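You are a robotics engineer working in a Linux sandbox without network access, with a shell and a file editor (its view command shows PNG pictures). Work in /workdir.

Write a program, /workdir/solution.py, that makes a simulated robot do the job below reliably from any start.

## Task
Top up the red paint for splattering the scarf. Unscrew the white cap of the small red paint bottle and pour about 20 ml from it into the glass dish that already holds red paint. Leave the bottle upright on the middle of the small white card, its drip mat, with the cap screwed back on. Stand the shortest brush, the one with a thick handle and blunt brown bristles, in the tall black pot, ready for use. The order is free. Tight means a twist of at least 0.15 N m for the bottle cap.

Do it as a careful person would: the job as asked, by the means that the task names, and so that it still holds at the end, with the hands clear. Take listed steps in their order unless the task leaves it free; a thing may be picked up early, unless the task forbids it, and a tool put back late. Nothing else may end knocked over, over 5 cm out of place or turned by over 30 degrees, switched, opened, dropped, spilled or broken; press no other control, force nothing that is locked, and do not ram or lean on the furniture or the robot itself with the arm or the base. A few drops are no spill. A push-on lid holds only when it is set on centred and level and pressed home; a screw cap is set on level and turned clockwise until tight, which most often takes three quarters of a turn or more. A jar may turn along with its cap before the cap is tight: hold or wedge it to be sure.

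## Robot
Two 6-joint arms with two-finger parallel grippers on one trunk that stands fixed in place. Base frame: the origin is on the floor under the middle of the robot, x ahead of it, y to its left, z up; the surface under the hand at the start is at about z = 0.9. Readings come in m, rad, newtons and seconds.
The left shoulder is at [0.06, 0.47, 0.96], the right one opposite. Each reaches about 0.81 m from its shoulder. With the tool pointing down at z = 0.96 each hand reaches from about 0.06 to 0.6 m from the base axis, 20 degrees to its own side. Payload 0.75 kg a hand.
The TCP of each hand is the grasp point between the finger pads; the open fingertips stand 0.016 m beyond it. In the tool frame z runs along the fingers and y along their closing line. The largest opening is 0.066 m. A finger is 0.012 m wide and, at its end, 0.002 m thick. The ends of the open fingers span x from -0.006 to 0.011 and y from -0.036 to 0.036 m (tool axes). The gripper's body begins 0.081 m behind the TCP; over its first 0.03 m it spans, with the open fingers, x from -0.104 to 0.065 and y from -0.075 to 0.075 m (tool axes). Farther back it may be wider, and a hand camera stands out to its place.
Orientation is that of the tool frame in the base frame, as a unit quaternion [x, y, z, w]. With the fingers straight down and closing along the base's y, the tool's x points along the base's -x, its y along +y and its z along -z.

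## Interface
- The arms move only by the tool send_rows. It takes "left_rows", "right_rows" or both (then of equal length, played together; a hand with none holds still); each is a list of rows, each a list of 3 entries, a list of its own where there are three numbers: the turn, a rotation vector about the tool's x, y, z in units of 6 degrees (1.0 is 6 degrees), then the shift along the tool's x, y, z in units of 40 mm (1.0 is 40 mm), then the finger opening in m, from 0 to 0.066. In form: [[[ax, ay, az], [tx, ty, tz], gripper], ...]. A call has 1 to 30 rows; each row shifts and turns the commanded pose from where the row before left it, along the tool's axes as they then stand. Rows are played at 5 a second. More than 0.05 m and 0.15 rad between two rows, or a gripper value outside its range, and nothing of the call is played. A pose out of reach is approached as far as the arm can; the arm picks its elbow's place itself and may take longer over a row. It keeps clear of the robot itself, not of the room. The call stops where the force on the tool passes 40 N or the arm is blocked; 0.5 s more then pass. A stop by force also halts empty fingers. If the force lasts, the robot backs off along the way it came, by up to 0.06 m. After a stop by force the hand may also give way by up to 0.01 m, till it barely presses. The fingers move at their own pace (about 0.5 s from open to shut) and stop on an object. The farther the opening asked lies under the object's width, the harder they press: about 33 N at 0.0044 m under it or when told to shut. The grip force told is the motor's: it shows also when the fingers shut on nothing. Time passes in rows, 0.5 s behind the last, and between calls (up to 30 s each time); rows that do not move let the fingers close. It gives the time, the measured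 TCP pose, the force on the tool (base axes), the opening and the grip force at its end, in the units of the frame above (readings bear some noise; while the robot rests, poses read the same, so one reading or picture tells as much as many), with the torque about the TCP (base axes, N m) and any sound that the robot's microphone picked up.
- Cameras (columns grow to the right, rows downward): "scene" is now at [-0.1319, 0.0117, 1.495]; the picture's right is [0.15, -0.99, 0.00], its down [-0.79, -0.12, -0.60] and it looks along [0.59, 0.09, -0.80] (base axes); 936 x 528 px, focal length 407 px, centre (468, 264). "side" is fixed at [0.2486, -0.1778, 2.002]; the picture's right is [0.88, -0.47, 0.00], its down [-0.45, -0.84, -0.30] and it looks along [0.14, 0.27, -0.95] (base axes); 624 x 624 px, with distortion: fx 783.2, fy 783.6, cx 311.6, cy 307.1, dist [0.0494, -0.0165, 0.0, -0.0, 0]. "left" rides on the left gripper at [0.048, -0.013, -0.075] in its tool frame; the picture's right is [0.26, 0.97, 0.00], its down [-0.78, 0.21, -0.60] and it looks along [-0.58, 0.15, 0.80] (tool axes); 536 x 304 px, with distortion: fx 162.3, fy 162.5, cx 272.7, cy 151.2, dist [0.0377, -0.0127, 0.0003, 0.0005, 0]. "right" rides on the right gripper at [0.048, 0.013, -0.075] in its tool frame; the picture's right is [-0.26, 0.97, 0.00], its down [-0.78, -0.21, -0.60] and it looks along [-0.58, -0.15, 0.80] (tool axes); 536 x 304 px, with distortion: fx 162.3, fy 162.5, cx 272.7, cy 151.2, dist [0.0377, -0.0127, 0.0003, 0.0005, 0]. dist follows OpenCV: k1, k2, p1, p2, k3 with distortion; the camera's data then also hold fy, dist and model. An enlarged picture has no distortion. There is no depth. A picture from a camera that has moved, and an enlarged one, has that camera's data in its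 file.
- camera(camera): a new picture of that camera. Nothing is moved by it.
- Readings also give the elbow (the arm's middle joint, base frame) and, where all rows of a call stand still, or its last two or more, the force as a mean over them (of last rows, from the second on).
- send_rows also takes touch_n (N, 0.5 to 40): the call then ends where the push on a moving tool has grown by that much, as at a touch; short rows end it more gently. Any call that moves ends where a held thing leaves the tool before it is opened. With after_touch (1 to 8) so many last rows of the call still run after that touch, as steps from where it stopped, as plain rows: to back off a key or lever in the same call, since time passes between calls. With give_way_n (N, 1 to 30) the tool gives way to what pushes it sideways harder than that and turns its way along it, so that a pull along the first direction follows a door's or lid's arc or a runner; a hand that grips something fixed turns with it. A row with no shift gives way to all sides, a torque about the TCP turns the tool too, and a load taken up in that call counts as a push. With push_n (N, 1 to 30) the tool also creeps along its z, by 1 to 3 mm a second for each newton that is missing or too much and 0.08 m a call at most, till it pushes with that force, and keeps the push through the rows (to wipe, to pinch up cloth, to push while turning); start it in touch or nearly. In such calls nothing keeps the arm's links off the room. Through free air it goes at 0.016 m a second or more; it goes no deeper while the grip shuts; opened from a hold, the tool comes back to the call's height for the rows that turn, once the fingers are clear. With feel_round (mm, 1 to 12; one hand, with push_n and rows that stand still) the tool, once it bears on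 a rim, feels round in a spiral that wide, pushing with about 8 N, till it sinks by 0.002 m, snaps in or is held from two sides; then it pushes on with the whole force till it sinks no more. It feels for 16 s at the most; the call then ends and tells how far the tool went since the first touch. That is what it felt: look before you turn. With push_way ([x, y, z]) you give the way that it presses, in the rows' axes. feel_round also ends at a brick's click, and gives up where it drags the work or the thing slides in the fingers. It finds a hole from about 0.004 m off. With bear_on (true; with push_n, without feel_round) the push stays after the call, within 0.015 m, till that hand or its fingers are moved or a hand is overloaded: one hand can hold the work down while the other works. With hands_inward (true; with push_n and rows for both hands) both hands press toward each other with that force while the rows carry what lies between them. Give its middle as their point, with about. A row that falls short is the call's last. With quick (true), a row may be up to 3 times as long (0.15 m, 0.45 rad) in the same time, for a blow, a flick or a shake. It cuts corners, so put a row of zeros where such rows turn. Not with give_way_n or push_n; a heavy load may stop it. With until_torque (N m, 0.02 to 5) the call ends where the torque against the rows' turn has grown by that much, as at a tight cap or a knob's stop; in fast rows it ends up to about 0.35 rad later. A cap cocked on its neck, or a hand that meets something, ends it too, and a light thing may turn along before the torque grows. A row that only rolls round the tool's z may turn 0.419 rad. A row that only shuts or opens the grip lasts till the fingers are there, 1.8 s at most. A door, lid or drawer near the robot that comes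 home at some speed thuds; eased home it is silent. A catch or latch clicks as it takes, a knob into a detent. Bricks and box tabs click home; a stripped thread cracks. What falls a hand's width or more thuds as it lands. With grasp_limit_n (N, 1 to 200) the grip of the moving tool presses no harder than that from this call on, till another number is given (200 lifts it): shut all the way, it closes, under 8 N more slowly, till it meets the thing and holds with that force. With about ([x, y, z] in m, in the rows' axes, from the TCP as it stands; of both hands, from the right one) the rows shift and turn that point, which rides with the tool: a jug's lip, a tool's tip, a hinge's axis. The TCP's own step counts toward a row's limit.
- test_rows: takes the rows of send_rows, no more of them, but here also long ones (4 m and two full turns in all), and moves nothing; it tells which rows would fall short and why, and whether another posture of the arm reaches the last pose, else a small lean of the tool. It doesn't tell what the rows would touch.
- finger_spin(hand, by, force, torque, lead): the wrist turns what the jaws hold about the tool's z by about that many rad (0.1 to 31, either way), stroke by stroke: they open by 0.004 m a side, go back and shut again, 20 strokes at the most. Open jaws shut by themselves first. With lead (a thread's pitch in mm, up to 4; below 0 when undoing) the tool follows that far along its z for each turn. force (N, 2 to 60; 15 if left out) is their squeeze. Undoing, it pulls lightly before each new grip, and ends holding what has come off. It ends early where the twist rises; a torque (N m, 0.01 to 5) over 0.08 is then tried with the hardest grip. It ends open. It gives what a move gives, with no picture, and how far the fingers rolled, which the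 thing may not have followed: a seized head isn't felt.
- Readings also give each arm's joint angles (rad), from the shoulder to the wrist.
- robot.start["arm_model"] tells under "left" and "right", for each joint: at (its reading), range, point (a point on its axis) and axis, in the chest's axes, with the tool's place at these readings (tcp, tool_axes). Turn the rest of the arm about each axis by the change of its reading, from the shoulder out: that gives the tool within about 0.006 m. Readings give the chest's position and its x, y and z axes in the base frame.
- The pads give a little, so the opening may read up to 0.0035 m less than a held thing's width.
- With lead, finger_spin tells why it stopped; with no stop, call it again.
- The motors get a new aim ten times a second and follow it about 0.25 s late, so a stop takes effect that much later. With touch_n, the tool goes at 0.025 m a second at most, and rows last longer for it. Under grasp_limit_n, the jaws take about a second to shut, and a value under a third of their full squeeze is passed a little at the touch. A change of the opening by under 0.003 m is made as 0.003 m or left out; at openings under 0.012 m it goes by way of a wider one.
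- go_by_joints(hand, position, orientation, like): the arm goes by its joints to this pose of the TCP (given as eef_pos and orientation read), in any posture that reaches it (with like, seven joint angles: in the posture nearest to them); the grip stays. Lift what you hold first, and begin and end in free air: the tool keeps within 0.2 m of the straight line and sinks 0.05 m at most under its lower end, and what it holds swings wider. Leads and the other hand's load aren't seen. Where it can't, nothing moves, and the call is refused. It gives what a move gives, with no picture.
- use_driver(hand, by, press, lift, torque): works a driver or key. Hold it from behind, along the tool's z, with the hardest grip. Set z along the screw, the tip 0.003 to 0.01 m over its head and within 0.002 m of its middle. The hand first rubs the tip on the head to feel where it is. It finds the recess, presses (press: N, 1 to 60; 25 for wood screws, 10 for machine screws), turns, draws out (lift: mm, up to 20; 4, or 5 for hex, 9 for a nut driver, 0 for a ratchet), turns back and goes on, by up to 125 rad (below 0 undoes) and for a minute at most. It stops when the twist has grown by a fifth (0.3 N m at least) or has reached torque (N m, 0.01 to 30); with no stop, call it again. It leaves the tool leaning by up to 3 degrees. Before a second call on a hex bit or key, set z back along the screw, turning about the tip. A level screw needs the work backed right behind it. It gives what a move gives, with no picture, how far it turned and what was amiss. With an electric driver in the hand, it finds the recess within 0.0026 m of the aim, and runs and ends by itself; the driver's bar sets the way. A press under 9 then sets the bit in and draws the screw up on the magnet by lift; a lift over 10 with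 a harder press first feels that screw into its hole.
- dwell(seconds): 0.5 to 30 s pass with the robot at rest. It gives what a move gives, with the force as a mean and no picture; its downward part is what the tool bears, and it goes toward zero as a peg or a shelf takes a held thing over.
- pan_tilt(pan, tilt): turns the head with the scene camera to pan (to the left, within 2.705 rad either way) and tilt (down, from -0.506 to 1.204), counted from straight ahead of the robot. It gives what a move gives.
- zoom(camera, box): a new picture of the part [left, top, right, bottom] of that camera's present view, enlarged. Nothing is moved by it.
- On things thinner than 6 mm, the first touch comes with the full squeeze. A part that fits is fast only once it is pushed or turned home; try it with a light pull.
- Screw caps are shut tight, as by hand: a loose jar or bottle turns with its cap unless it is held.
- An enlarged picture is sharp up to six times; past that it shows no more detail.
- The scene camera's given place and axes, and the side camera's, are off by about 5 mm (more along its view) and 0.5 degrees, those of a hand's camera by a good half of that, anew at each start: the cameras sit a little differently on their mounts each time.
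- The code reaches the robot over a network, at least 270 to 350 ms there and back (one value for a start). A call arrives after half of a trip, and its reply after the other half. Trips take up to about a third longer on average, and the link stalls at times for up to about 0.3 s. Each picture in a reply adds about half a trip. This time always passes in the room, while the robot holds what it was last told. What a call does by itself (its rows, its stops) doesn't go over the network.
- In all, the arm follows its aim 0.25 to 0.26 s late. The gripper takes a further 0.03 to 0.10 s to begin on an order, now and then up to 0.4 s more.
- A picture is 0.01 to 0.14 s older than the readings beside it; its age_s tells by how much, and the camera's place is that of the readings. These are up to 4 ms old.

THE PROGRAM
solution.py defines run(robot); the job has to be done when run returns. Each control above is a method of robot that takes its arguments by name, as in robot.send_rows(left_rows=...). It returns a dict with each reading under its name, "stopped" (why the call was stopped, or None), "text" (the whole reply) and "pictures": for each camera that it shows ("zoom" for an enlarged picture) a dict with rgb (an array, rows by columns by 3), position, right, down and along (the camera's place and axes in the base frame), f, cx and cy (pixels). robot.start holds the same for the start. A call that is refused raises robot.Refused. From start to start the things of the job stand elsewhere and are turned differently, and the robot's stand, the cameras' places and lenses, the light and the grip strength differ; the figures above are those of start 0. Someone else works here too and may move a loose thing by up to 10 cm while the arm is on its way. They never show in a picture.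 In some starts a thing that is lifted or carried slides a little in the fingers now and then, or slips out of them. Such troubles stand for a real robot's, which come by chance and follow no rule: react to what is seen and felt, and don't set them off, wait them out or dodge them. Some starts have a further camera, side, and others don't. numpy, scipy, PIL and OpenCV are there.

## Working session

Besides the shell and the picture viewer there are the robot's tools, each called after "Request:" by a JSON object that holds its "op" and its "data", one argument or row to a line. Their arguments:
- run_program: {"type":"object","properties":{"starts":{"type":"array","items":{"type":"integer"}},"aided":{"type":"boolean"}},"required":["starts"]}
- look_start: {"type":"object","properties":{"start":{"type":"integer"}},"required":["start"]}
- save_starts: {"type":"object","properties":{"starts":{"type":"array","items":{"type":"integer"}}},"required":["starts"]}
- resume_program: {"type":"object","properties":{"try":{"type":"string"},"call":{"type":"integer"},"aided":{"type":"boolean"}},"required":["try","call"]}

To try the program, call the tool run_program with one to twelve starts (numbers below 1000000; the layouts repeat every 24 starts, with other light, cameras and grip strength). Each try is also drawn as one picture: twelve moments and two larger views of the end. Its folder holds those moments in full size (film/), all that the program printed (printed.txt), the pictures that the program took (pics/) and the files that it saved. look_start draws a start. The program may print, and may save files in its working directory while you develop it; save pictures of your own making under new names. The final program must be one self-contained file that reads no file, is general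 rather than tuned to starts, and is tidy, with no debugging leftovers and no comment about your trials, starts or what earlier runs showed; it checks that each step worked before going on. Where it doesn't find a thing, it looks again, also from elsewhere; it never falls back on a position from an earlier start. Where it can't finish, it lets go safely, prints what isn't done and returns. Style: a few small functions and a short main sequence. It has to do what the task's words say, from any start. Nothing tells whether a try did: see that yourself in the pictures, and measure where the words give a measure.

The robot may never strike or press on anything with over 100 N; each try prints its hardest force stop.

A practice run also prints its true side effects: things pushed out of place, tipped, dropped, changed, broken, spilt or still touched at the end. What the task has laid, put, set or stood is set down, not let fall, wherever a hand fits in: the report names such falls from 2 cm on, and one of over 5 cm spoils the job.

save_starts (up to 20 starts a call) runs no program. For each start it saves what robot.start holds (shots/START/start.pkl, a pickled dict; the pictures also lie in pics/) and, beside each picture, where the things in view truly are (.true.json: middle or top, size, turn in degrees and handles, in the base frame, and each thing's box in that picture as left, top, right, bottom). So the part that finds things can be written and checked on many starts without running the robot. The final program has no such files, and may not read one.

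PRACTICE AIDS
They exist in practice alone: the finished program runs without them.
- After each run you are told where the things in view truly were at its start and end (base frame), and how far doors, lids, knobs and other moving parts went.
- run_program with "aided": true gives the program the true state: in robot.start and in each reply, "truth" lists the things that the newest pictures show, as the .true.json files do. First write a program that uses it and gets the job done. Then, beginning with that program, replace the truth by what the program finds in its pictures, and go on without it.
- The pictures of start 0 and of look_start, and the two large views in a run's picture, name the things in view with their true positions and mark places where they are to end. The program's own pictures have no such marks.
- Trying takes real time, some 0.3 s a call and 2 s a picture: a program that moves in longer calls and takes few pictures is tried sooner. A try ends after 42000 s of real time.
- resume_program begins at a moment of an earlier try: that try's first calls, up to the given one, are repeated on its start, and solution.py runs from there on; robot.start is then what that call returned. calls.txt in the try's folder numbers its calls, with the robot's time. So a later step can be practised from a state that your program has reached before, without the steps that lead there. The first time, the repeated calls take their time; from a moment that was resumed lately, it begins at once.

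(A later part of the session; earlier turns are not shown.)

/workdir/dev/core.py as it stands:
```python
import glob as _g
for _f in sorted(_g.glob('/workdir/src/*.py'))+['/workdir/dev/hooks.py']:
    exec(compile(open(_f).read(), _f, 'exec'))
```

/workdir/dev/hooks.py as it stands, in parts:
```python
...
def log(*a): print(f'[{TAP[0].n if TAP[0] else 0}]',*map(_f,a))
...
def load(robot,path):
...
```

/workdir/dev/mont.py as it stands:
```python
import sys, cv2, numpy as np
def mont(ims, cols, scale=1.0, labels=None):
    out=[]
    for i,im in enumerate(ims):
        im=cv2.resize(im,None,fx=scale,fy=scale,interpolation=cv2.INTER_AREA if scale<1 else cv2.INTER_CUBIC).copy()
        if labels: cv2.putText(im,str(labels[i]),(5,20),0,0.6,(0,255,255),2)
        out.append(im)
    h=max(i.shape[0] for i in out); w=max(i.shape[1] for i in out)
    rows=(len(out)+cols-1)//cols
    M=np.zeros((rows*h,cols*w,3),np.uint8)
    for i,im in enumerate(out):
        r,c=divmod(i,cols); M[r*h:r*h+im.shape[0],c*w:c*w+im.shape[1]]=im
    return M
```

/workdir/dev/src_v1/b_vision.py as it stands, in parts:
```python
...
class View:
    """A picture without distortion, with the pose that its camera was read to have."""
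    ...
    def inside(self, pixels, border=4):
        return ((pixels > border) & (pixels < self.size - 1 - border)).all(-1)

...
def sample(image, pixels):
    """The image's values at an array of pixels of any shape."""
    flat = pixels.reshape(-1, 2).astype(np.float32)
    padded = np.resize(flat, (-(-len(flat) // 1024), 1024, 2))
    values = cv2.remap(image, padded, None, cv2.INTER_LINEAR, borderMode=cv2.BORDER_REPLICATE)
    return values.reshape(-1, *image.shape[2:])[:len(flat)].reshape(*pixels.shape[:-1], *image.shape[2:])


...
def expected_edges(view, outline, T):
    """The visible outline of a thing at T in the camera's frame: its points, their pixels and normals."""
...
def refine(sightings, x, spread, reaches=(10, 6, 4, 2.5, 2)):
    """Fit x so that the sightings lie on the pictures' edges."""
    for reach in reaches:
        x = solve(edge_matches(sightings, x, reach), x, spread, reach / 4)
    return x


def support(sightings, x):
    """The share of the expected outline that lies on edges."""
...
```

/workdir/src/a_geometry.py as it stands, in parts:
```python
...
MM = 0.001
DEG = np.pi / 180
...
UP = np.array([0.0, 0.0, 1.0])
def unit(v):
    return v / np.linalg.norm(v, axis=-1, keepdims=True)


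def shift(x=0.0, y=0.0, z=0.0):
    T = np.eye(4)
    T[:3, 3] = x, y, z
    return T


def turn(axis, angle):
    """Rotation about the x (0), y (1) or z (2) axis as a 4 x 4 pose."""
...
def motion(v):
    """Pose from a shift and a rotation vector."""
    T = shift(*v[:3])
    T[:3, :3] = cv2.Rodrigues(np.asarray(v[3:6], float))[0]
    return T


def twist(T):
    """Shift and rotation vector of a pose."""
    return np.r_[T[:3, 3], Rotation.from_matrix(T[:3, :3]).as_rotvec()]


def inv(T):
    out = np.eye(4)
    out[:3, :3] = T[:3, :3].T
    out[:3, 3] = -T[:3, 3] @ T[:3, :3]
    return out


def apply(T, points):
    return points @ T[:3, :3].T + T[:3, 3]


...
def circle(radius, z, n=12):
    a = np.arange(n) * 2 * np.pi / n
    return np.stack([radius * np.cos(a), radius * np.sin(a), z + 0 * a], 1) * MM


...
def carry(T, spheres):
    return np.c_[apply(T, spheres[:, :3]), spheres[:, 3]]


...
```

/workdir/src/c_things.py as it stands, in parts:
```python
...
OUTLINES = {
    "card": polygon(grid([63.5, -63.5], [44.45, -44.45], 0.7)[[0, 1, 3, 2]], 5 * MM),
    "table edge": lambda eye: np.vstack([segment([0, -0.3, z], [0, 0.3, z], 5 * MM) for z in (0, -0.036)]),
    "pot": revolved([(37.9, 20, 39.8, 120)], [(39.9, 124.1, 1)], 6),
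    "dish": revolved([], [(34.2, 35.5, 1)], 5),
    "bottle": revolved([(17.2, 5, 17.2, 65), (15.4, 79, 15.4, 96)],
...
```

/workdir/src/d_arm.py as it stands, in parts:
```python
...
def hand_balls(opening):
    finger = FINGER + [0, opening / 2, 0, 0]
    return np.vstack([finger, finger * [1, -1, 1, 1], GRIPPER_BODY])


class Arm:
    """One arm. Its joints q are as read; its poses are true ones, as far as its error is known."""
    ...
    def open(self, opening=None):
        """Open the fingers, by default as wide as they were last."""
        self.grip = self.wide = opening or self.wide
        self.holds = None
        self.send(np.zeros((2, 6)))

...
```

View /workdir/dev/m.png

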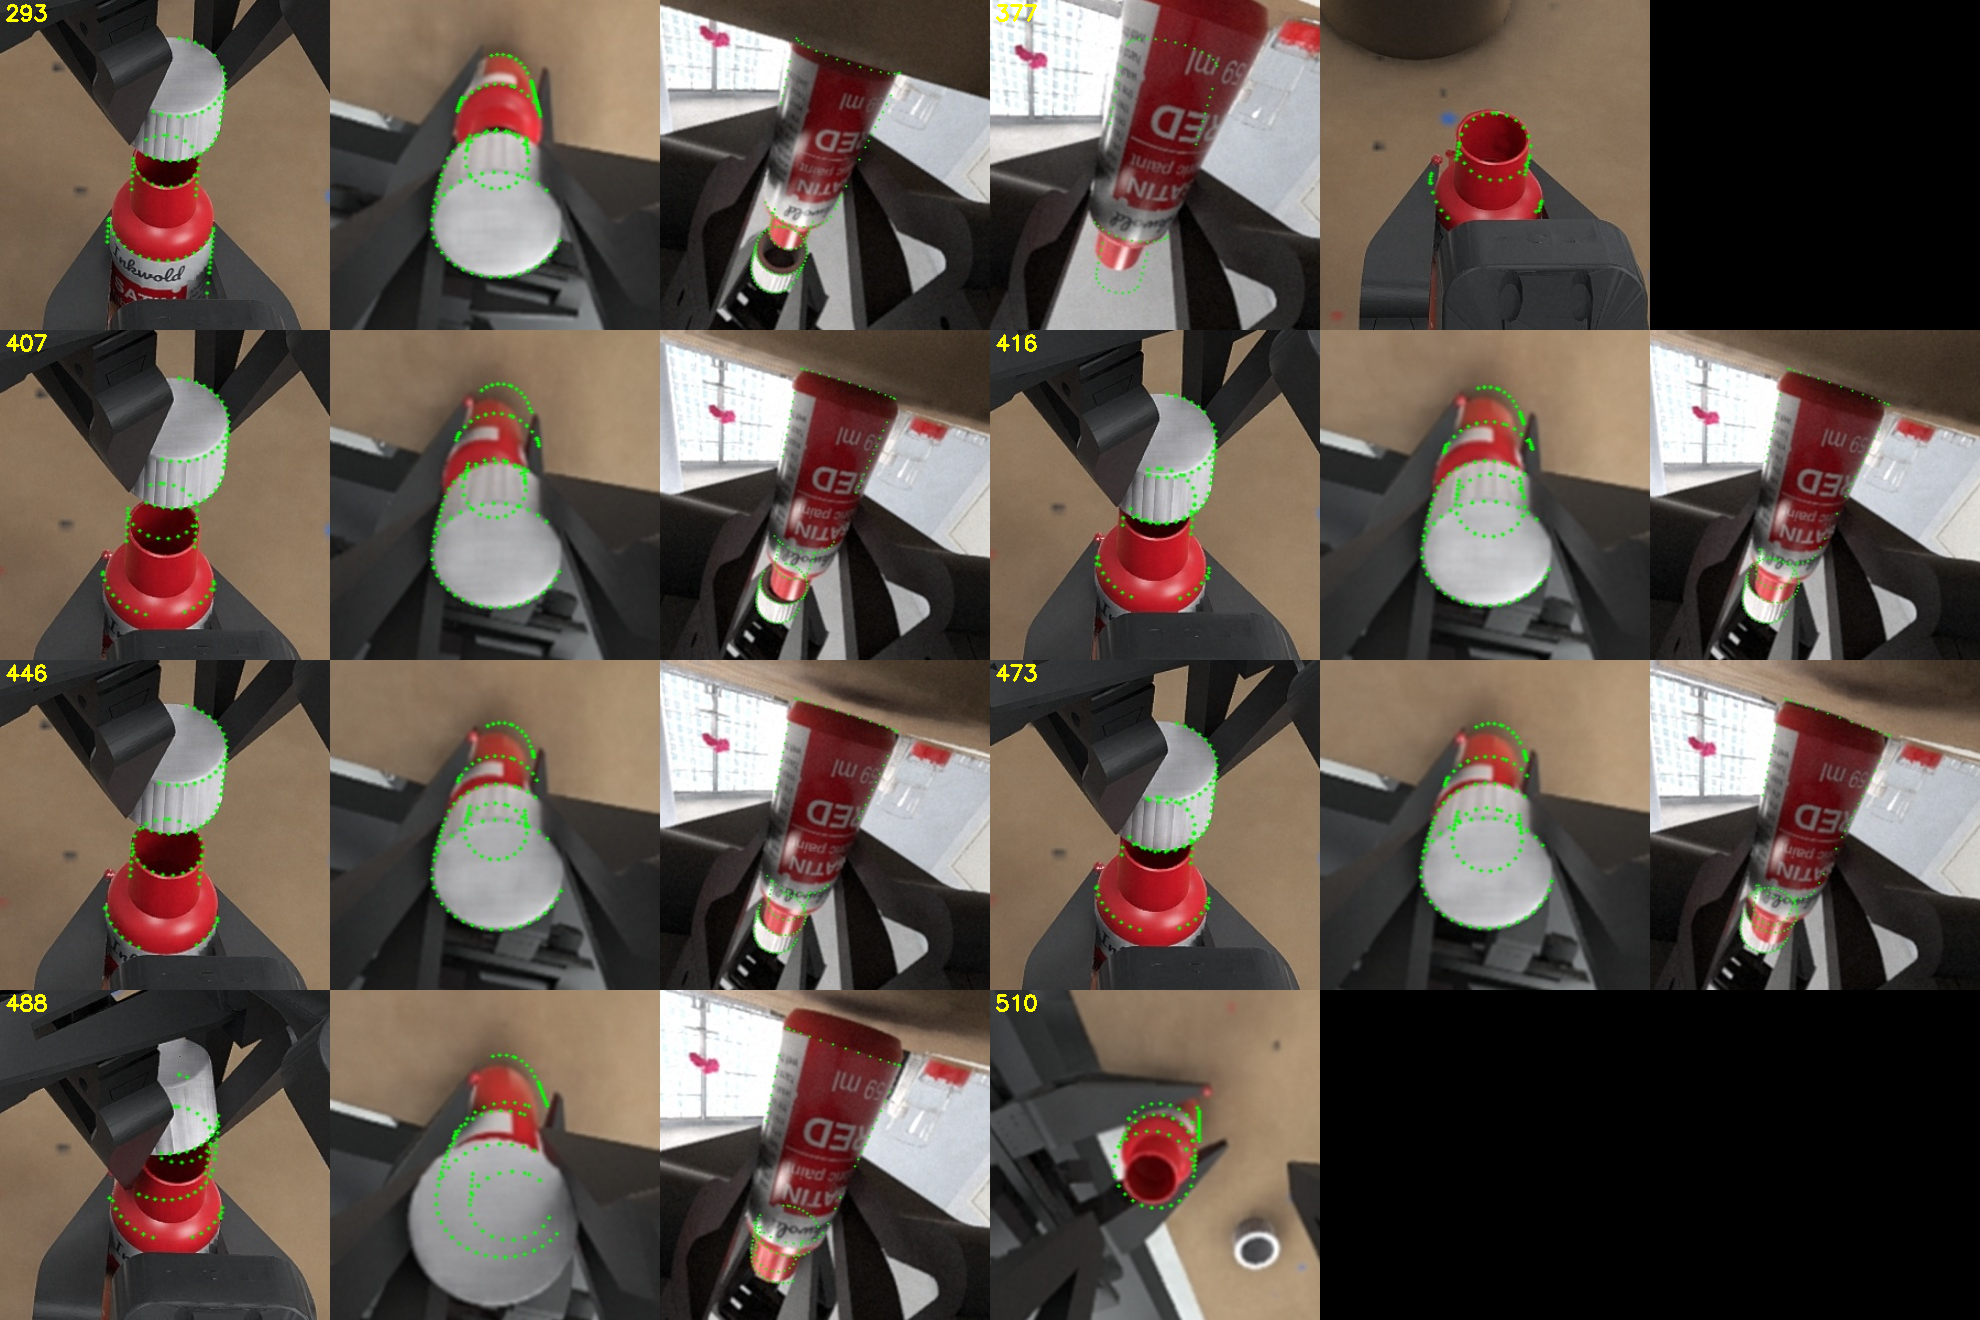

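```bash
cd /workdir; for s in 4 5 6; do echo $s; grep -E "held|grasp|SOUND|calibrated|plans|^[a-z]" runs/025_start$s/printed.txt | cut -c1-130 | grep -v "held body" | head -24; done; ls runs/025_start4/pics | sed -n '150,170p'; cat runs/025_start4/pics/309_left.json 2>/dev/null | head -c 900
```

```text
4
[77] calibrated 0.8338 [0.08581 0.09892 0.139 0.121]
[88] brush plans 0.01766 0.02626
[103] grasp brush right 0.0126 31.3
[108] held brush [  0.4  -0.2  -0.6   0.1 -46.3   4.6] 0.8966 [true [39.1  6.2  8.7] 1]
[112] held brush [-0.1 -0.2  0.8 -0.  33.7  5.7] 0.8293 [true [35.6  5.2  9. ] 2]
[130] brush plans 0.02649 0
[147] grasp brush right 0.0134 30.8
[152] held brush [  0.4  -0.4  -0.5  -0.9 -21.3   5.9] 0.8931 [true [44.9  4.5 20.1] 1]
[158] held brush [ -5.4   0.8   0.   -1.3 -30.8   2.1] 0.8049 [true [43.7  2.8 15.5] 77]
[210] grasp bottle left 0.0291 18.1
[215] held bottle [-0.1 -0.  -1.6  0.2 -5.9 -0.1] 0.8976 [true [30.1 -1.9 27.1] 1]
[220] held bottle [ 0.4 -0.2 -0.2 -0.9  5.3  0.7] 0.8319 [true [28.4 -5.1 26.4] 1]
[259] grasp bottle left 0.028 30.9
[276] grasp bottle right 0.0286 31
[392] held cap [ -1.5  -0.8  -2.1  -0.3 -16.6  -0. ] 0.9318 [true [-4.9  1.5  4.1] 0]
close_bottle: the right arm was stopped (stopped in row 1 (right hand): the force on the tool passed its limit at 43 N (the readin
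[431] held cap [ -0.3   0.4  -2.2   0.9 -33.6   0. ] 0.9565 [true [-5.2 -3.1  3.1] 3]
close_bottle: the right hand does not hold the cap
close_bottle: the bottle is not where it was
close_bottle: the bottle is not where it was
5
[74] calibrated 0.8495 [0.06603 0.01803 0.2505 0.03944]
[86] brush plans 0.02224 0
[103] grasp brush right 0.0133 33
[108] held brush [ 1.1  0.3 -0.3 -2.3 -7.9  2.8] 0.8563 [true [38.8 -2.9 36.9] 1]
[114] held brush [-2.5  0.3  1.5 -1.7 11.4  2. ] 0.8846 [true [37.8  1.6 34.8] 100]
[159] grasp bottle right 0.0293 19.5
[164] held bottle [-0.3  0.6  0.   3.2 21.6 -2.7] 0.9403 [true [32.4  0.4 30.7] 2]
[168] held bottle [-0.1 -0.3  0.4  4.1 -9.8 -3.7] 0.913 [true [33.5  1.7 32. ] 1]
[212] grasp bottle left 0.0287 32.2
[231] grasp bottle right 0.0289 33
[366] held cap [-0.1 -0.7 -1.2  0.7 -5.   0. ] 0.9375 [true [-3.4  1.7  5.7] 1]
close_bottle: the right arm was stopped (stopped in row 1 (right hand): the force on the tool passed its limit at 40 N (the readin
[408] held cap [ 0.  -0.2 -2.3  1.3 33.7 -0.1] 0.9495 [true [-3.6 -1.5  4.1] 0]
[500] grasp bottle right 0.0295 17.2
[505] held bottle [ 0.5  0.5 -1.5 -2.4  0.6  1.1] 0.8678 [true [21.1  2.6 36.9] 0]
[509] held bottle [ 0.2 -0.   0.5  2.2 -3.2 -1. ] 0.8929 [true [20.5  1.6 35.5] 0]
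6
[75] calibrated 0.8352 [0.02842 0.06292 0.2719 0.144]
[86] brush plans 0.01282 0.02579
[105] grasp brush left 0.0125 25.9
[110] held brush [-0.5  0.2 -1.7 -0.6 -1.9 -1. ] 0.8286 [true [-28.    7.5  22.5] 2]
[115] held brush [ 1.5 -0.1 -0.9  0.4 15.8  0.9] 0.812 [true [-33.7   1.   25.3] 2]
[147] brush plans 0.02632 0
[165] grasp brush right 0.0134 25.5
[170] held brush [  0.6  -0.6   0.2   0.5 -53.8   0.4] 0.7765 [true [55.4 -0.6 21.6] 1]
[175] held brush [-1.3 -0.4  0.9  0.3 31.   0.6] 0.8587 [true [45.  -4.9 25.7] 75]
[218] grasp bottle left 0.0294 17.5
[223] held bottle [ 0.9 -0.1 -1.6  3.  -2.3 -2.5] 0.8306 [true [23.3  2.1 34.5] 2]
[227] held bottle [ 0.1  0.2  0.7  3.7 13.5 -3.1] 0.7647 [true [25.9  3.4 34.8] 1]
[268] grasp bottle left 0.0294 25.9
[282] grasp bottle right 0.0294 26.2
[386] held cap [ 0.3 -1.5 -0.4  0.9 -7.1  0.3] 0.9406 [true [2.1 1.5 4.5] 1]
[468] grasp bottle left 0.029 18.2
[473] held bottle [  0.7  -0.   -2.9   4.3 -11.2  -3.5] 0.8165 [true [25.3  4.5 34.1] 1]
[477] held bottle [ -0.3  -0.    0.6  -0.2 -17.7   0.2] 0.8547 [true [22.7  3.  34.7] 0]
214_zoom.png
215_zoom.json
215_zoom.png
216_zoom.json
216_zoom.png
217_zoom.json
217_zoom.png
218_zoom.json
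218_zoom.png
219_zoom.json
219_zoom.png
220_zoom.json
220_zoom.png
222_zoom.json
222_zoom.png
227_left.json
227_left.png
236_left.json
236_left.png
249_left.json
249_left.png
```

```bash
cd /workdir; ls runs/025_start4/pics/*.png | xargs -n1 basename | tr '\n' ' ' | tail -c 1500; echo; cat runs/025_start4/pics/249_left.json; grep -n "camera" runs/025_start4/calls.txt | sed -n '20,60p' | tr '\n' ';'; grep -n "dist\b\|json" dev/lib0.py dev/t1[0-4].py | head
```

```text
zoom.png 108_zoom.png 109_zoom.png 110_zoom.png 111_zoom.png 118_right.png 125_right.png 133_right.png 134_zoom.png 137_right.png 138_zoom.png 151_zoom.png 152_zoom.png 153_zoom.png 154_zoom.png 155_zoom.png 156_zoom.png 157_zoom.png 158_zoom.png 164_right.png 171_right.png 181_right.png 182_zoom.png 188_right.png 189_zoom.png 190_zoom.png 191_zoom.png 212_zoom.png 213_zoom.png 214_zoom.png 215_zoom.png 216_zoom.png 217_zoom.png 218_zoom.png 219_zoom.png 220_zoom.png 222_zoom.png 227_left.png 236_left.png 249_left.png 250_zoom.png 255_left.png 256_zoom.png 271_zoom.png 272_zoom.png 273_zoom.png 274_zoom.png 275_zoom.png 276_zoom.png 277_zoom.png 284_left.png 290_left.png 303_right.png 308_right.png 331_left.png 333_right.png 334_zoom.png 342_zoom.png 343_zoom.png 348_zoom.png 349_zoom.png 351_left.png 352_zoom.png 357_zoom.png 360_left.png 361_zoom.png 366_zoom.png 368_left.png 369_zoom.png 375_zoom.png 377_left.png 378_zoom.png 383_zoom.png 385_left.png 386_zoom.png 392_zoom.png 394_left.png 395_zoom.png 400_zoom.png 402_left.png 403_zoom.png 409_zoom.png 411_left.png 412_zoom.png 417_zoom.png 423_left.png 424_zoom.png 438_right.png 439_zoom.png 452_left.png 454_right.png 455_zoom.png 461_left.png 463_right.png 464_zoom.png 478_right.png 479_zoom.png 492_left.png 494_right.png 495_zoom.png 500_left.png 502_right.png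 503_zoom.png 511_left.png 513_right.png 514_zoom.png 519_left.png 521_right.png 522_zoom.png 535_left.png 537_right.png 538_zoom.png 561_right.png 573_right.png 
{"position": [0.432, 0.1469, 1.0474], "right": [0.5175, 0.8501, -0.0983], "down": [0.2739, -0.0557, 0.9602], "along": [0.8107, -0.5237, -0.2616], "f": 162.3, "cx": 272.7, "cy": 151.2, "fy": 162.5, "dist": [0.0377, -0.0127, 0.0003, 0.0005, 0], "model": "radial", "age_s": 0.029}151:151 308.3 s camera;157:157 327.5 s camera;193:193 384.5 s camera;201:201 393.1 s camera;214:214 409.5 s camera;219:219 420.1 s camera;246:246 475.4 s camera;252:252 481.8 s camera;264:264 505.3 s camera;269:269 510.8 s camera;290:290 553.5 s camera;292:292 555.4 s camera;309:309 587.7 s camera;317:317 607.5 s camera;325:325 627.5 s camera;333:333 647.2 s camera;341:341 667.1 s camera;349:349 687.2 s camera;357:357 707.3 s camera;365:365 727.4 s camera;376:376 757.0 s camera;391:391 774.3 s camera;404:404 798.1 s camera;406:406 799.9 s camera;413:413 807.1 s camera;415:415 809.0 s camera;430:430 827.2 s camera;443:443 840.9 s camera;445:445 842.7 s camera;451:451 848.7 s camera;453:453 850.6 s camera;462:462 859.5 s camera;464:464 861.3 s camera;470:470 867.2 s camera;472:472 869.0 s camera;485:485 884.2 s camera;487:487 886.1 s camera;510:510 949.5 s camera;521:521 980.0 s camera;
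```

```bash
cd /workdir/dev; python - <<'EOF'
import cv2; from mont import mont
ids=['331_left','351_left','360_left','402_left','423_left','452_left','352_zoom','403_zoom','417_zoom']
ims=[cv2.imread(f'/workdir/runs/025_start4/pics/{i}.png') for i in ids]; ims=[cv2.resize(i,(600,340),interpolation=cv2.INTER_AREA) for i in ims]
cv2.imwrite('m.png',mont(ims,3,1,ids))
EOF
```

```text
(no output)
```

View /workdir/dev/m.png

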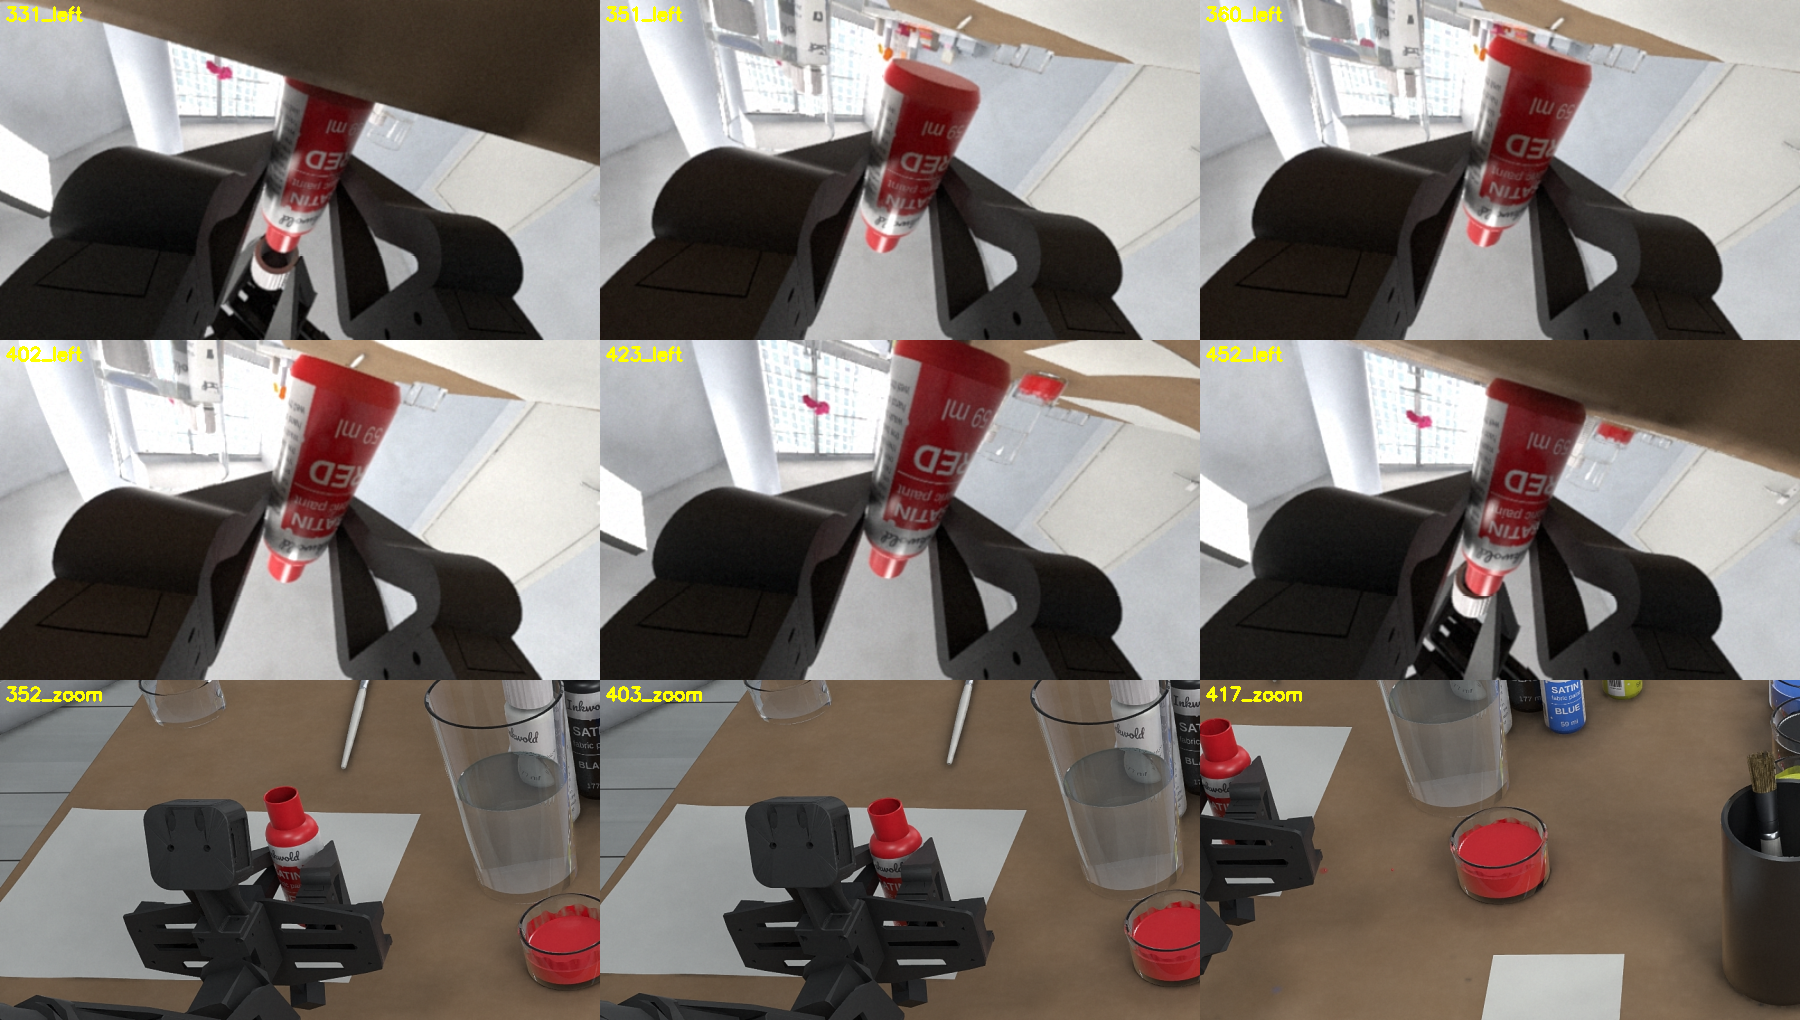

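```bash
cd /workdir/dev; cat > t18.py <<'EOF'
from core import *
import json,glob,sys,time
from mont import mont
def pic(f):
    d=json.load(open(f[:-4]+'.json')); d['rgb']=cv2.imread(f)[...,::-1].copy()
    if 'dist' in d: d['dist']=np.array(d['dist'],float)
    return d
SLIDES=np.array([shift(x,0,z)@turn(1,s) for x,z,s in product(np.arange(-18,19,1.5)*MM,np.arange(-12,13,1.5)*MM,np.arange(-30,31,2.5)*DEG)])
SIZE=np.array([np.linalg.norm(T[:3,3])/0.018+abs(T[0,2])/0.5 for T in SLIDES])
def likely_slide(view,outline,tool,in_hand):
    cam=inv(view.pose)@tool
    points,_,normals=expected_edges(view,outline,cam@in_hand)
    few=slice(None,None,1+len(points)//150); points,normals=points[few],normals[few]
    T=cam@SLIDES@in_hand
    pixels=view.pixels(points@T[:,:3,:3].transpose(0,2,1)+T[:,None,:3,3])
    gx,gy=cv2.Sobel(view.lab,-1,1,0)/8,cv2.Sobel(view.lab,-1,0,1)/8
    t=np.dstack([(gx*gx-gy*gy).sum(2),2*(gx*gy).sum(2)]); t=cv2.GaussianBlur(t/(np.linalg.norm(t,axis=2,keepdims=True)+16),(0,0),2.5)
    want=np.c_[normals[:,0]**2-normals[:,1]**2,2*normals[:,0]*normals[:,1]]
    score=((sample(t,pixels)*want).sum(2)*view.inside(pixels)).mean(1)-0.02*SIZE
    return score
ims=[];lab=[]
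for run in sys.argv[1:]:
    cell=load(None,glob.glob(f'/workdir/runs/{run}/c*_pour.pkl')[0]); arm=cell.left
    st=pickle.load(open(f'/workdir/shots/{int(run.split("start")[1])}/start.pkl','rb'))
    class R: start=st
    C=inv(Arm(R,'left').read)@View(st['pictures']['left']).read@motion(arm.error[9:])
    fs=sorted(glob.glob(f'/workdir/runs/{run}/pics/*_left.png'))
    n=int(glob.glob(f'/workdir/runs/{run}/c*_pour.pkl')[0].split('/c')[-1][:4])
    for f in [f for f in fs if int(f.split('/')[-1][:3])>n+25][:12]:
        v=View(pic(f)); v.pose=C; v.blockers=carry(inv(C),hand_balls(.029))+[0,0,0,.002]; v.blockers=v.blockers[v.blockers[:,2]>v.blockers[:,3]+.005]
        t0=time.time(); sc=likely_slide(v,OUTLINES['body'],np.eye(4),arm.in_hand); k=sc.argmax(); t1=time.time()-t0
        g=SLIDES[k]@arm.in_hand
        other=sc[abs(SLIDES[:,0,3]-SLIDES[k,0,3])>.004].max()
        s=[(v,OUTLINES['body'],lambda x: inv(C)@motion(x)@g)]
        x=refine(s,np.zeros(6),np.array([.003,.0005,.003,.005,.03,.005]),(6,4,2.5,2)); P=motion(x)@g
        log(run,f[-12:-9],twist(SLIDES[k])[[0,2,4]]/MM,sc[k],other,twist(P@inv(arm.in_hand))[[0,1,2,4]]/MM,support(s,x),t1)
        im=v.rgb[...,::-1].copy()
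        for a in expected_edges(v,OUTLINES['body'],inv(C)@P)[1]: cv2.circle(im,tuple(np.round(a).astype(int)),2,(0,255,0),-1)
        ims.append(im[:520,400:780]); lab.append(f[-12:-9])
cv2.imwrite('m.png',mont(ims,8,.55,lab))
EOF
python t18.py 025_start4 025_start3
```

```text
[0] 025_start4 331 [ 0.   9.  43.6] 0.2625 0.2523 [-0.5  0.2  9.  22.8] 0.5775 0.2423
[0] 025_start4 351 [ 3.   7.5 43.6] 0.2555 0.2295 [ 3.   0.8  7.6 46.5] 0.6026 0.1405
[0] 025_start4 360 [-7.5  7.5  0. ] 0.2667 0.2519 [-7.5 -0.2  7.4 12.1] 0.4928 0.1449
[0] 025_start4 368 [-7.5  7.5  0. ] 0.2711 0.2595 [-6.7 -0.2  6.3 32.1] 0.5072 0.1406
[0] 025_start4 377 [-7.5  7.5  0. ] 0.2643 0.2493 [-7.4 -0.3  7.2  9.4] 0.5 0.3456
[0] 025_start4 385 [-6.   7.5  0. ] 0.2746 0.2581 [-6.  -0.4  7.2  2.7] 0.5571 0.1573
[0] 025_start4 394 [ -6.   10.5 -43.6] 0.2864 0.2766 [ -5.2  -0.3   9.4 -24.2] 0.4853 0.1516
[0] 025_start4 402 [ -6.   10.5 -43.6] 0.2819 0.2777 [ -5.2  -0.2   9.6 -29.2] 0.4627 0.1848
[0] 025_start4 411 [0. 6. 0.] 0.2785 0.2706 [ 0.5 -0.4  5.8 26.2] 0.6087 0.1641
[0] 025_start4 423 [-6. 12.  0.] 0.2843 0.2835 [-6.8 -0.  12.8  8.7] 0.6714 0.3115
[0] 025_start4 452 [ -9.    6.  -87.3] 0.2742 0.2414 [ -8.7  -0.2   5.7 -92.5] 0.5652 0.1465
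[0] 025_start4 461 [ -9.    6.  -87.3] 0.2542 0.2203 [ -7.5  -0.2   4.5 -58.3] 0.5362 0.1523
[0] 025_start3 326 [ -6.    6.  -43.6] 0.4312 0.308 [ -5.2  -0.    5.4 -27.7] 0.7015 0.1519
[0] 025_start3 346 [-4.5  4.5  0. ] 0.3639 0.3008 [-4.5 -0.2  4.7 -7.8] 0.7101 0.1571
[0] 025_start3 354 [-4.5  4.5  0. ] 0.3831 0.3201 [-4.5 -0.2  4.6 -8.9] 0.7391 0.1561
[0] 025_start3 363 [-4.5  4.5  0. ] 0.3875 0.3171 [-4.6 -0.2  4.6 -9.9] 0.7826 0.1566
[0] 025_start3 372 [ -6.    6.  -43.6] 0.3786 0.3121 [ -4.7  -0.1   4.9 -17.8] 0.7246 0.1411
[0] 025_start3 380 [-4.5  4.5  0. ] 0.3786 0.3173 [-4.5 -0.2  4.6 -9.6] 0.7246 0.1396
[0] 025_start3 389 [-4.5  4.5  0. ] 0.3869 0.3337 [-4.4 -0.3  4.6 -9.1] 0.6667 0.2039
[0] 025_start3 397 [-4.5  4.5  0. ] 0.3784 0.3204 [ -4.6  -0.1   4.8 -12.2] 0.7246 0.1865
[0] 025_start3 406 [ -6.    6.  -43.6] 0.3777 0.3189 [ -4.6  -0.1   4.7 -15.1] 0.7101 0.1399
[0] 025_start3 414 [ -6.    6.  -43.6] 0.3668 0.3017 [ -5.   -0.1   5.  -20.5] 0.7101 0.1548
[0] 025_start3 423 [ -6.    6.  -43.6] 0.3622 0.2989 [ -4.8  -0.1   4.8 -14.7] 0.7536 0.1368
[0] 025_start3 435 [ -6.    6.  -43.6] 0.4162 0.3002 [ -4.9  -0.1   5.  -21.2] 0.7101 0.1608
```

View /workdir/dev/m.png

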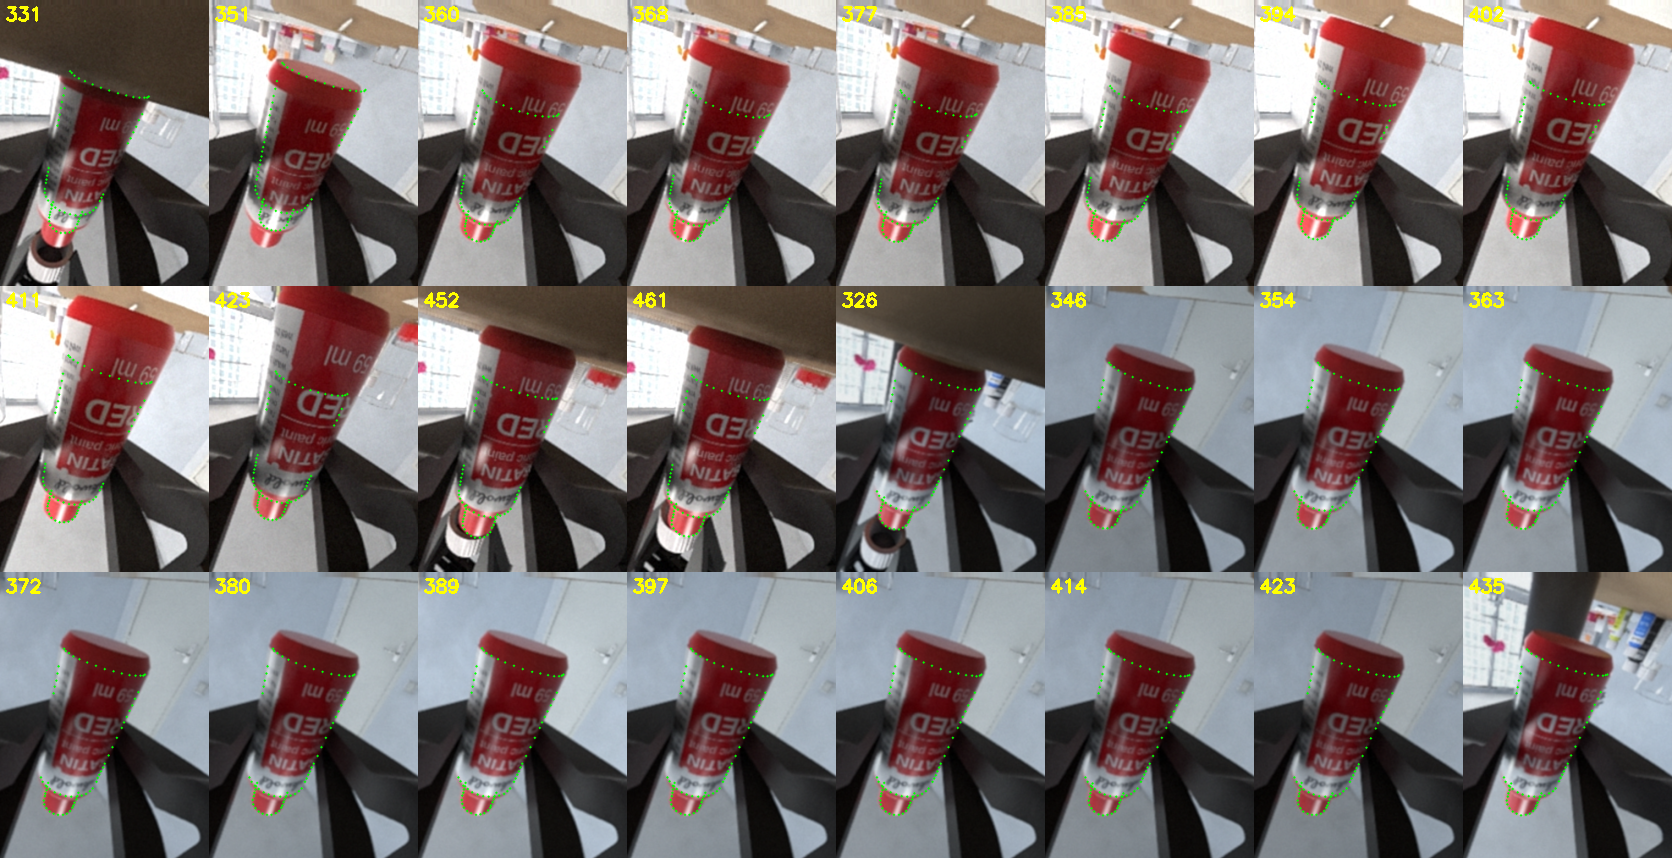

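```bash
cd /workdir/dev; cat > t19.py <<'EOF'
from core import *
import json,glob,sys,time
from mont import mont
def pic(f):
    d=json.load(open(f[:-4]+'.json')); d['rgb']=cv2.imread(f)[...,::-1].copy()
    if 'dist' in d: d['dist']=np.array(d['dist'],float)
    return d
SL=np.array(list(product(np.arange(-12,25,1.5)*MM,np.arange(-12,13,2)*MM,np.arange(-21,22,3)*DEG)))
def mats(P): return np.array([shift(x,0,z)@turn(1,s) for x,z,s in P])
COARSE=mats(SL); FINE=mats(np.array(list(product(range(-4,5),repeat=3)))*[0.3*MM,0.5*MM,0.75*DEG])
def pattern(view,cam,T,points):
    T=cam@T
    px=view.pixels(points@T[:,:3,:3].transpose(0,2,1)+T[:,None,:3,3])
    g=view.rgb[...,1].astype(np.float32); g=np.log(cv2.GaussianBlur(g,(0,0),SIG)+20)
    s=sample(g,px); return unit(s-s.mean(1,keepdims=True))
SIG=2.0
ims=[];lab=[]
for run in sys.argv[1:]:
    cell=load(None,glob.glob(f'/workdir/runs/{run}/c*_pour.pkl')[0]); arm=cell.left
    st=pickle.load(open(f'/workdir/shots/{int(run.split("start")[1])}/start.pkl','rb'))
    class R: start=st
    C=inv(Arm(R,'left').read)@View(st['pictures']['left']).read@motion(arm.error[9:])
    fs=sorted(glob.glob(f'/workdir/runs/{run}/pics/*_left.png'))
    n=int(glob.glob(f'/workdir/runs/{run}/c*_pour.pkl')[0].split('/c')[-1][:4])
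    fs=[f for f in fs if int(f.split('/')[-1][:3])>n+25][:12]
    eye=apply(inv(arm.in_hand),C[:3,3]); ring=circle(17,0,48); ring=ring[unit(ring[:,:2])@unit(eye[:2])>0.55]
    pts=apply(arm.in_hand,np.vstack([ring+UP*z for z in np.arange(12,66,1.2)*MM])); ref=None
    for f in fs:
        v=View(pic(f)); t0=time.time()
        if ref is None: ref=pattern(v,inv(C),np.eye(4)[None],pts)[0]
        sc=pattern(v,inv(C),COARSE,pts)@ref; k=sc.argmax()
        other=sc[abs(SL[:,0]-SL[k,0])>.004].max()
        T=FINE@COARSE[k]; s2=pattern(v,inv(C),T,pts)@ref; S=T[s2.argmax()]
        log(run,f[-12:-9],sc[k],other,twist(S)[[0,2,4]]/MM,s2.max(),time.time()-t0,len(pts))
        P=S@arm.in_hand
        im=v.rgb[...,::-1].copy()
        for a in expected_edges(v,OUTLINES['body'],inv(C)@P)[1]: cv2.circle(im,tuple(np.round(a).astype(int)),2,(0,255,0),-1)
        ims.append(im[:520,400:780]); lab.append(f[-12:-9])
cv2.imwrite('m.png',mont(ims[:12]+ims[12::4],8,.55,lab[:12]+lab[12::4]))
EOF
python t19.py 025_start4 025_start3 025_start5 025_start6
```

```text
[0] 025_start4 331 1 0.9278 [0. 0. 0.] 1 0.3902 675
[0] 025_start4 351 0.9017 0.8638 [-0.6 -1.5  0. ] 0.9037 0.165 675
[0] 025_start4 360 0.7867 0.7672 [  0.7  -1.9 104.7] 0.7914 0.1726 675
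[0] 025_start4 368 0.7853 0.7656 [  1.   -1.9 117.8] 0.7896 0.2127 675
[0] 025_start4 377 0.7836 0.7681 [  1.   -1.9 117.8] 0.787 0.1677 675
[0] 025_start4 385 0.7861 0.7611 [  1.4  -1.5 130.9] 0.7877 0.2209 675
[0] 025_start4 394 0.7558 0.7439 [  3.6  -0.5 209.4] 0.7598 0.2794 675
[0] 025_start4 402 0.758 0.7428 [  3.6  -0.5 209.4] 0.7614 0.3821 675
[0] 025_start4 411 0.7602 0.7371 [  -4.6   -9.4 -248.7] 0.7608 0.3151 675
[0] 025_start4 423 0.7725 0.76 [  -2.2   -5.5 -144. ] 0.7812 0.3 675
[0] 025_start4 452 0.7827 0.7795 [  3.4  -4.9 196.3] 0.7867 0.479 675
[0] 025_start4 461 0.7817 0.7716 [  4.   -5.4 196.3] 0.7846 0.5955 675
[0] 025_start3 326 1 0.9358 [0. 0. 0.] 1 0.2561 675
[0] 025_start3 346 0.9379 0.8728 [0. 0. 0.] 0.9379 0.1613 675
[0] 025_start3 354 0.9385 0.8735 [0. 0. 0.] 0.9385 0.1741 675
[0] 025_start3 363 0.9349 0.8693 [0. 0. 0.] 0.9349 0.228 675
[0] 025_start3 372 0.9372 0.8722 [0. 0. 0.] 0.9372 0.2061 675
[0] 025_start3 380 0.9368 0.8723 [0. 0. 0.] 0.9368 0.2171 675
[0] 025_start3 389 0.9414 0.8746 [0. 0. 0.] 0.9414 0.2789 675
[0] 025_start3 397 0.9375 0.8723 [0. 0. 0.] 0.9375 0.4005 675
[0] 025_start3 406 0.936 0.8711 [0. 0. 0.] 0.936 0.4077 675
[0] 025_start3 414 0.9337 0.8691 [0. 0. 0.] 0.9337 0.2364 675
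[0] 025_start3 423 0.9335 0.868 [0. 0. 0.] 0.9335 0.2977 675
[0] 025_start3 435 0.9971 0.9347 [0. 0. 0.] 0.9971 0.2703 675
[0] 025_start5 285 1 0.9456 [0. 0. 0.] 1 0.2275 675
[0] 025_start5 303 0.9742 0.9279 [ -0.3   0.  -13.1] 0.9753 0.2571 675
[0] 025_start5 312 0.9818 0.9337 [ -0.3   0.  -13.1] 0.9826 0.1811 675
[0] 025_start5 320 0.9827 0.9339 [ -0.3   0.  -13.1] 0.9835 0.2831 675
[0] 025_start5 329 0.9815 0.9339 [-0.3  0.   0. ] 0.9829 0.1715 675
[0] 025_start5 338 0.9826 0.9356 [-0.3  0.   0. ] 0.9838 0.1747 675
[0] 025_start5 346 0.9816 0.9384 [ -0.9   0.5 -13.1] 0.9837 0.2643 675
[0] 025_start5 355 0.9777 0.9365 [ -0.9   0.5 -13.1] 0.9812 0.239 675
[0] 025_start5 363 0.9792 0.938 [ -0.9   0.5 -13.1] 0.9831 0.3329 675
[0] 025_start5 372 0.9761 0.939 [ -0.9   0.5 -13.1] 0.9819 0.2803 675
[0] 025_start5 380 0.9766 0.941 [ -0.9   0.5 -13.1] 0.9832 0.2992 675
[0] 025_start5 391 0.9827 0.9488 [-0.9  1.   0. ] 0.9872 0.2599 675
[0] 025_start6 338 1 0.9377 [0. 0. 0.] 1 0.3666 675
[0] 025_start6 356 0.9529 0.8937 [ -0.3   0.  -13.1] 0.9539 0.2846 675
[0] 025_start6 365 0.9639 0.9051 [ -0.3   0.  -13.1] 0.9648 0.3435 675
[0] 025_start6 373 0.9664 0.91 [ -0.3   0.  -13.1] 0.9674 0.2085 675
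[0] 025_start6 382 0.9658 0.912 [ -0.3   0.  -13.1] 0.9671 0.2361 675
[0] 025_start6 390 0.9651 0.9133 [ -0.6   0.  -13.1] 0.9666 0.1901 675
[0] 025_start6 399 0.9638 0.9154 [ -0.9   0.5 -13.1] 0.9665 0.2193 675
[0] 025_start6 407 0.9563 0.9122 [ -1.2   0.5 -26.2] 0.9612 0.3916 675
[0] 025_start6 418 0.9848 0.946 [ -0.9   0.5 -26.2] 0.988 0.2941 675
[0] 025_start6 446 0.9891 0.9455 [ -0.9   0.5 -13.1] 0.9921 0.2666 675
[0] 025_start6 455 0.9893 0.9454 [ -0.9   0.5 -13.1] 0.9924 0.266 675
[0] 025_start6 464 0.9886 0.9329 [ -0.9   0.5 -13.1] 0.9919 0.4407 675
```

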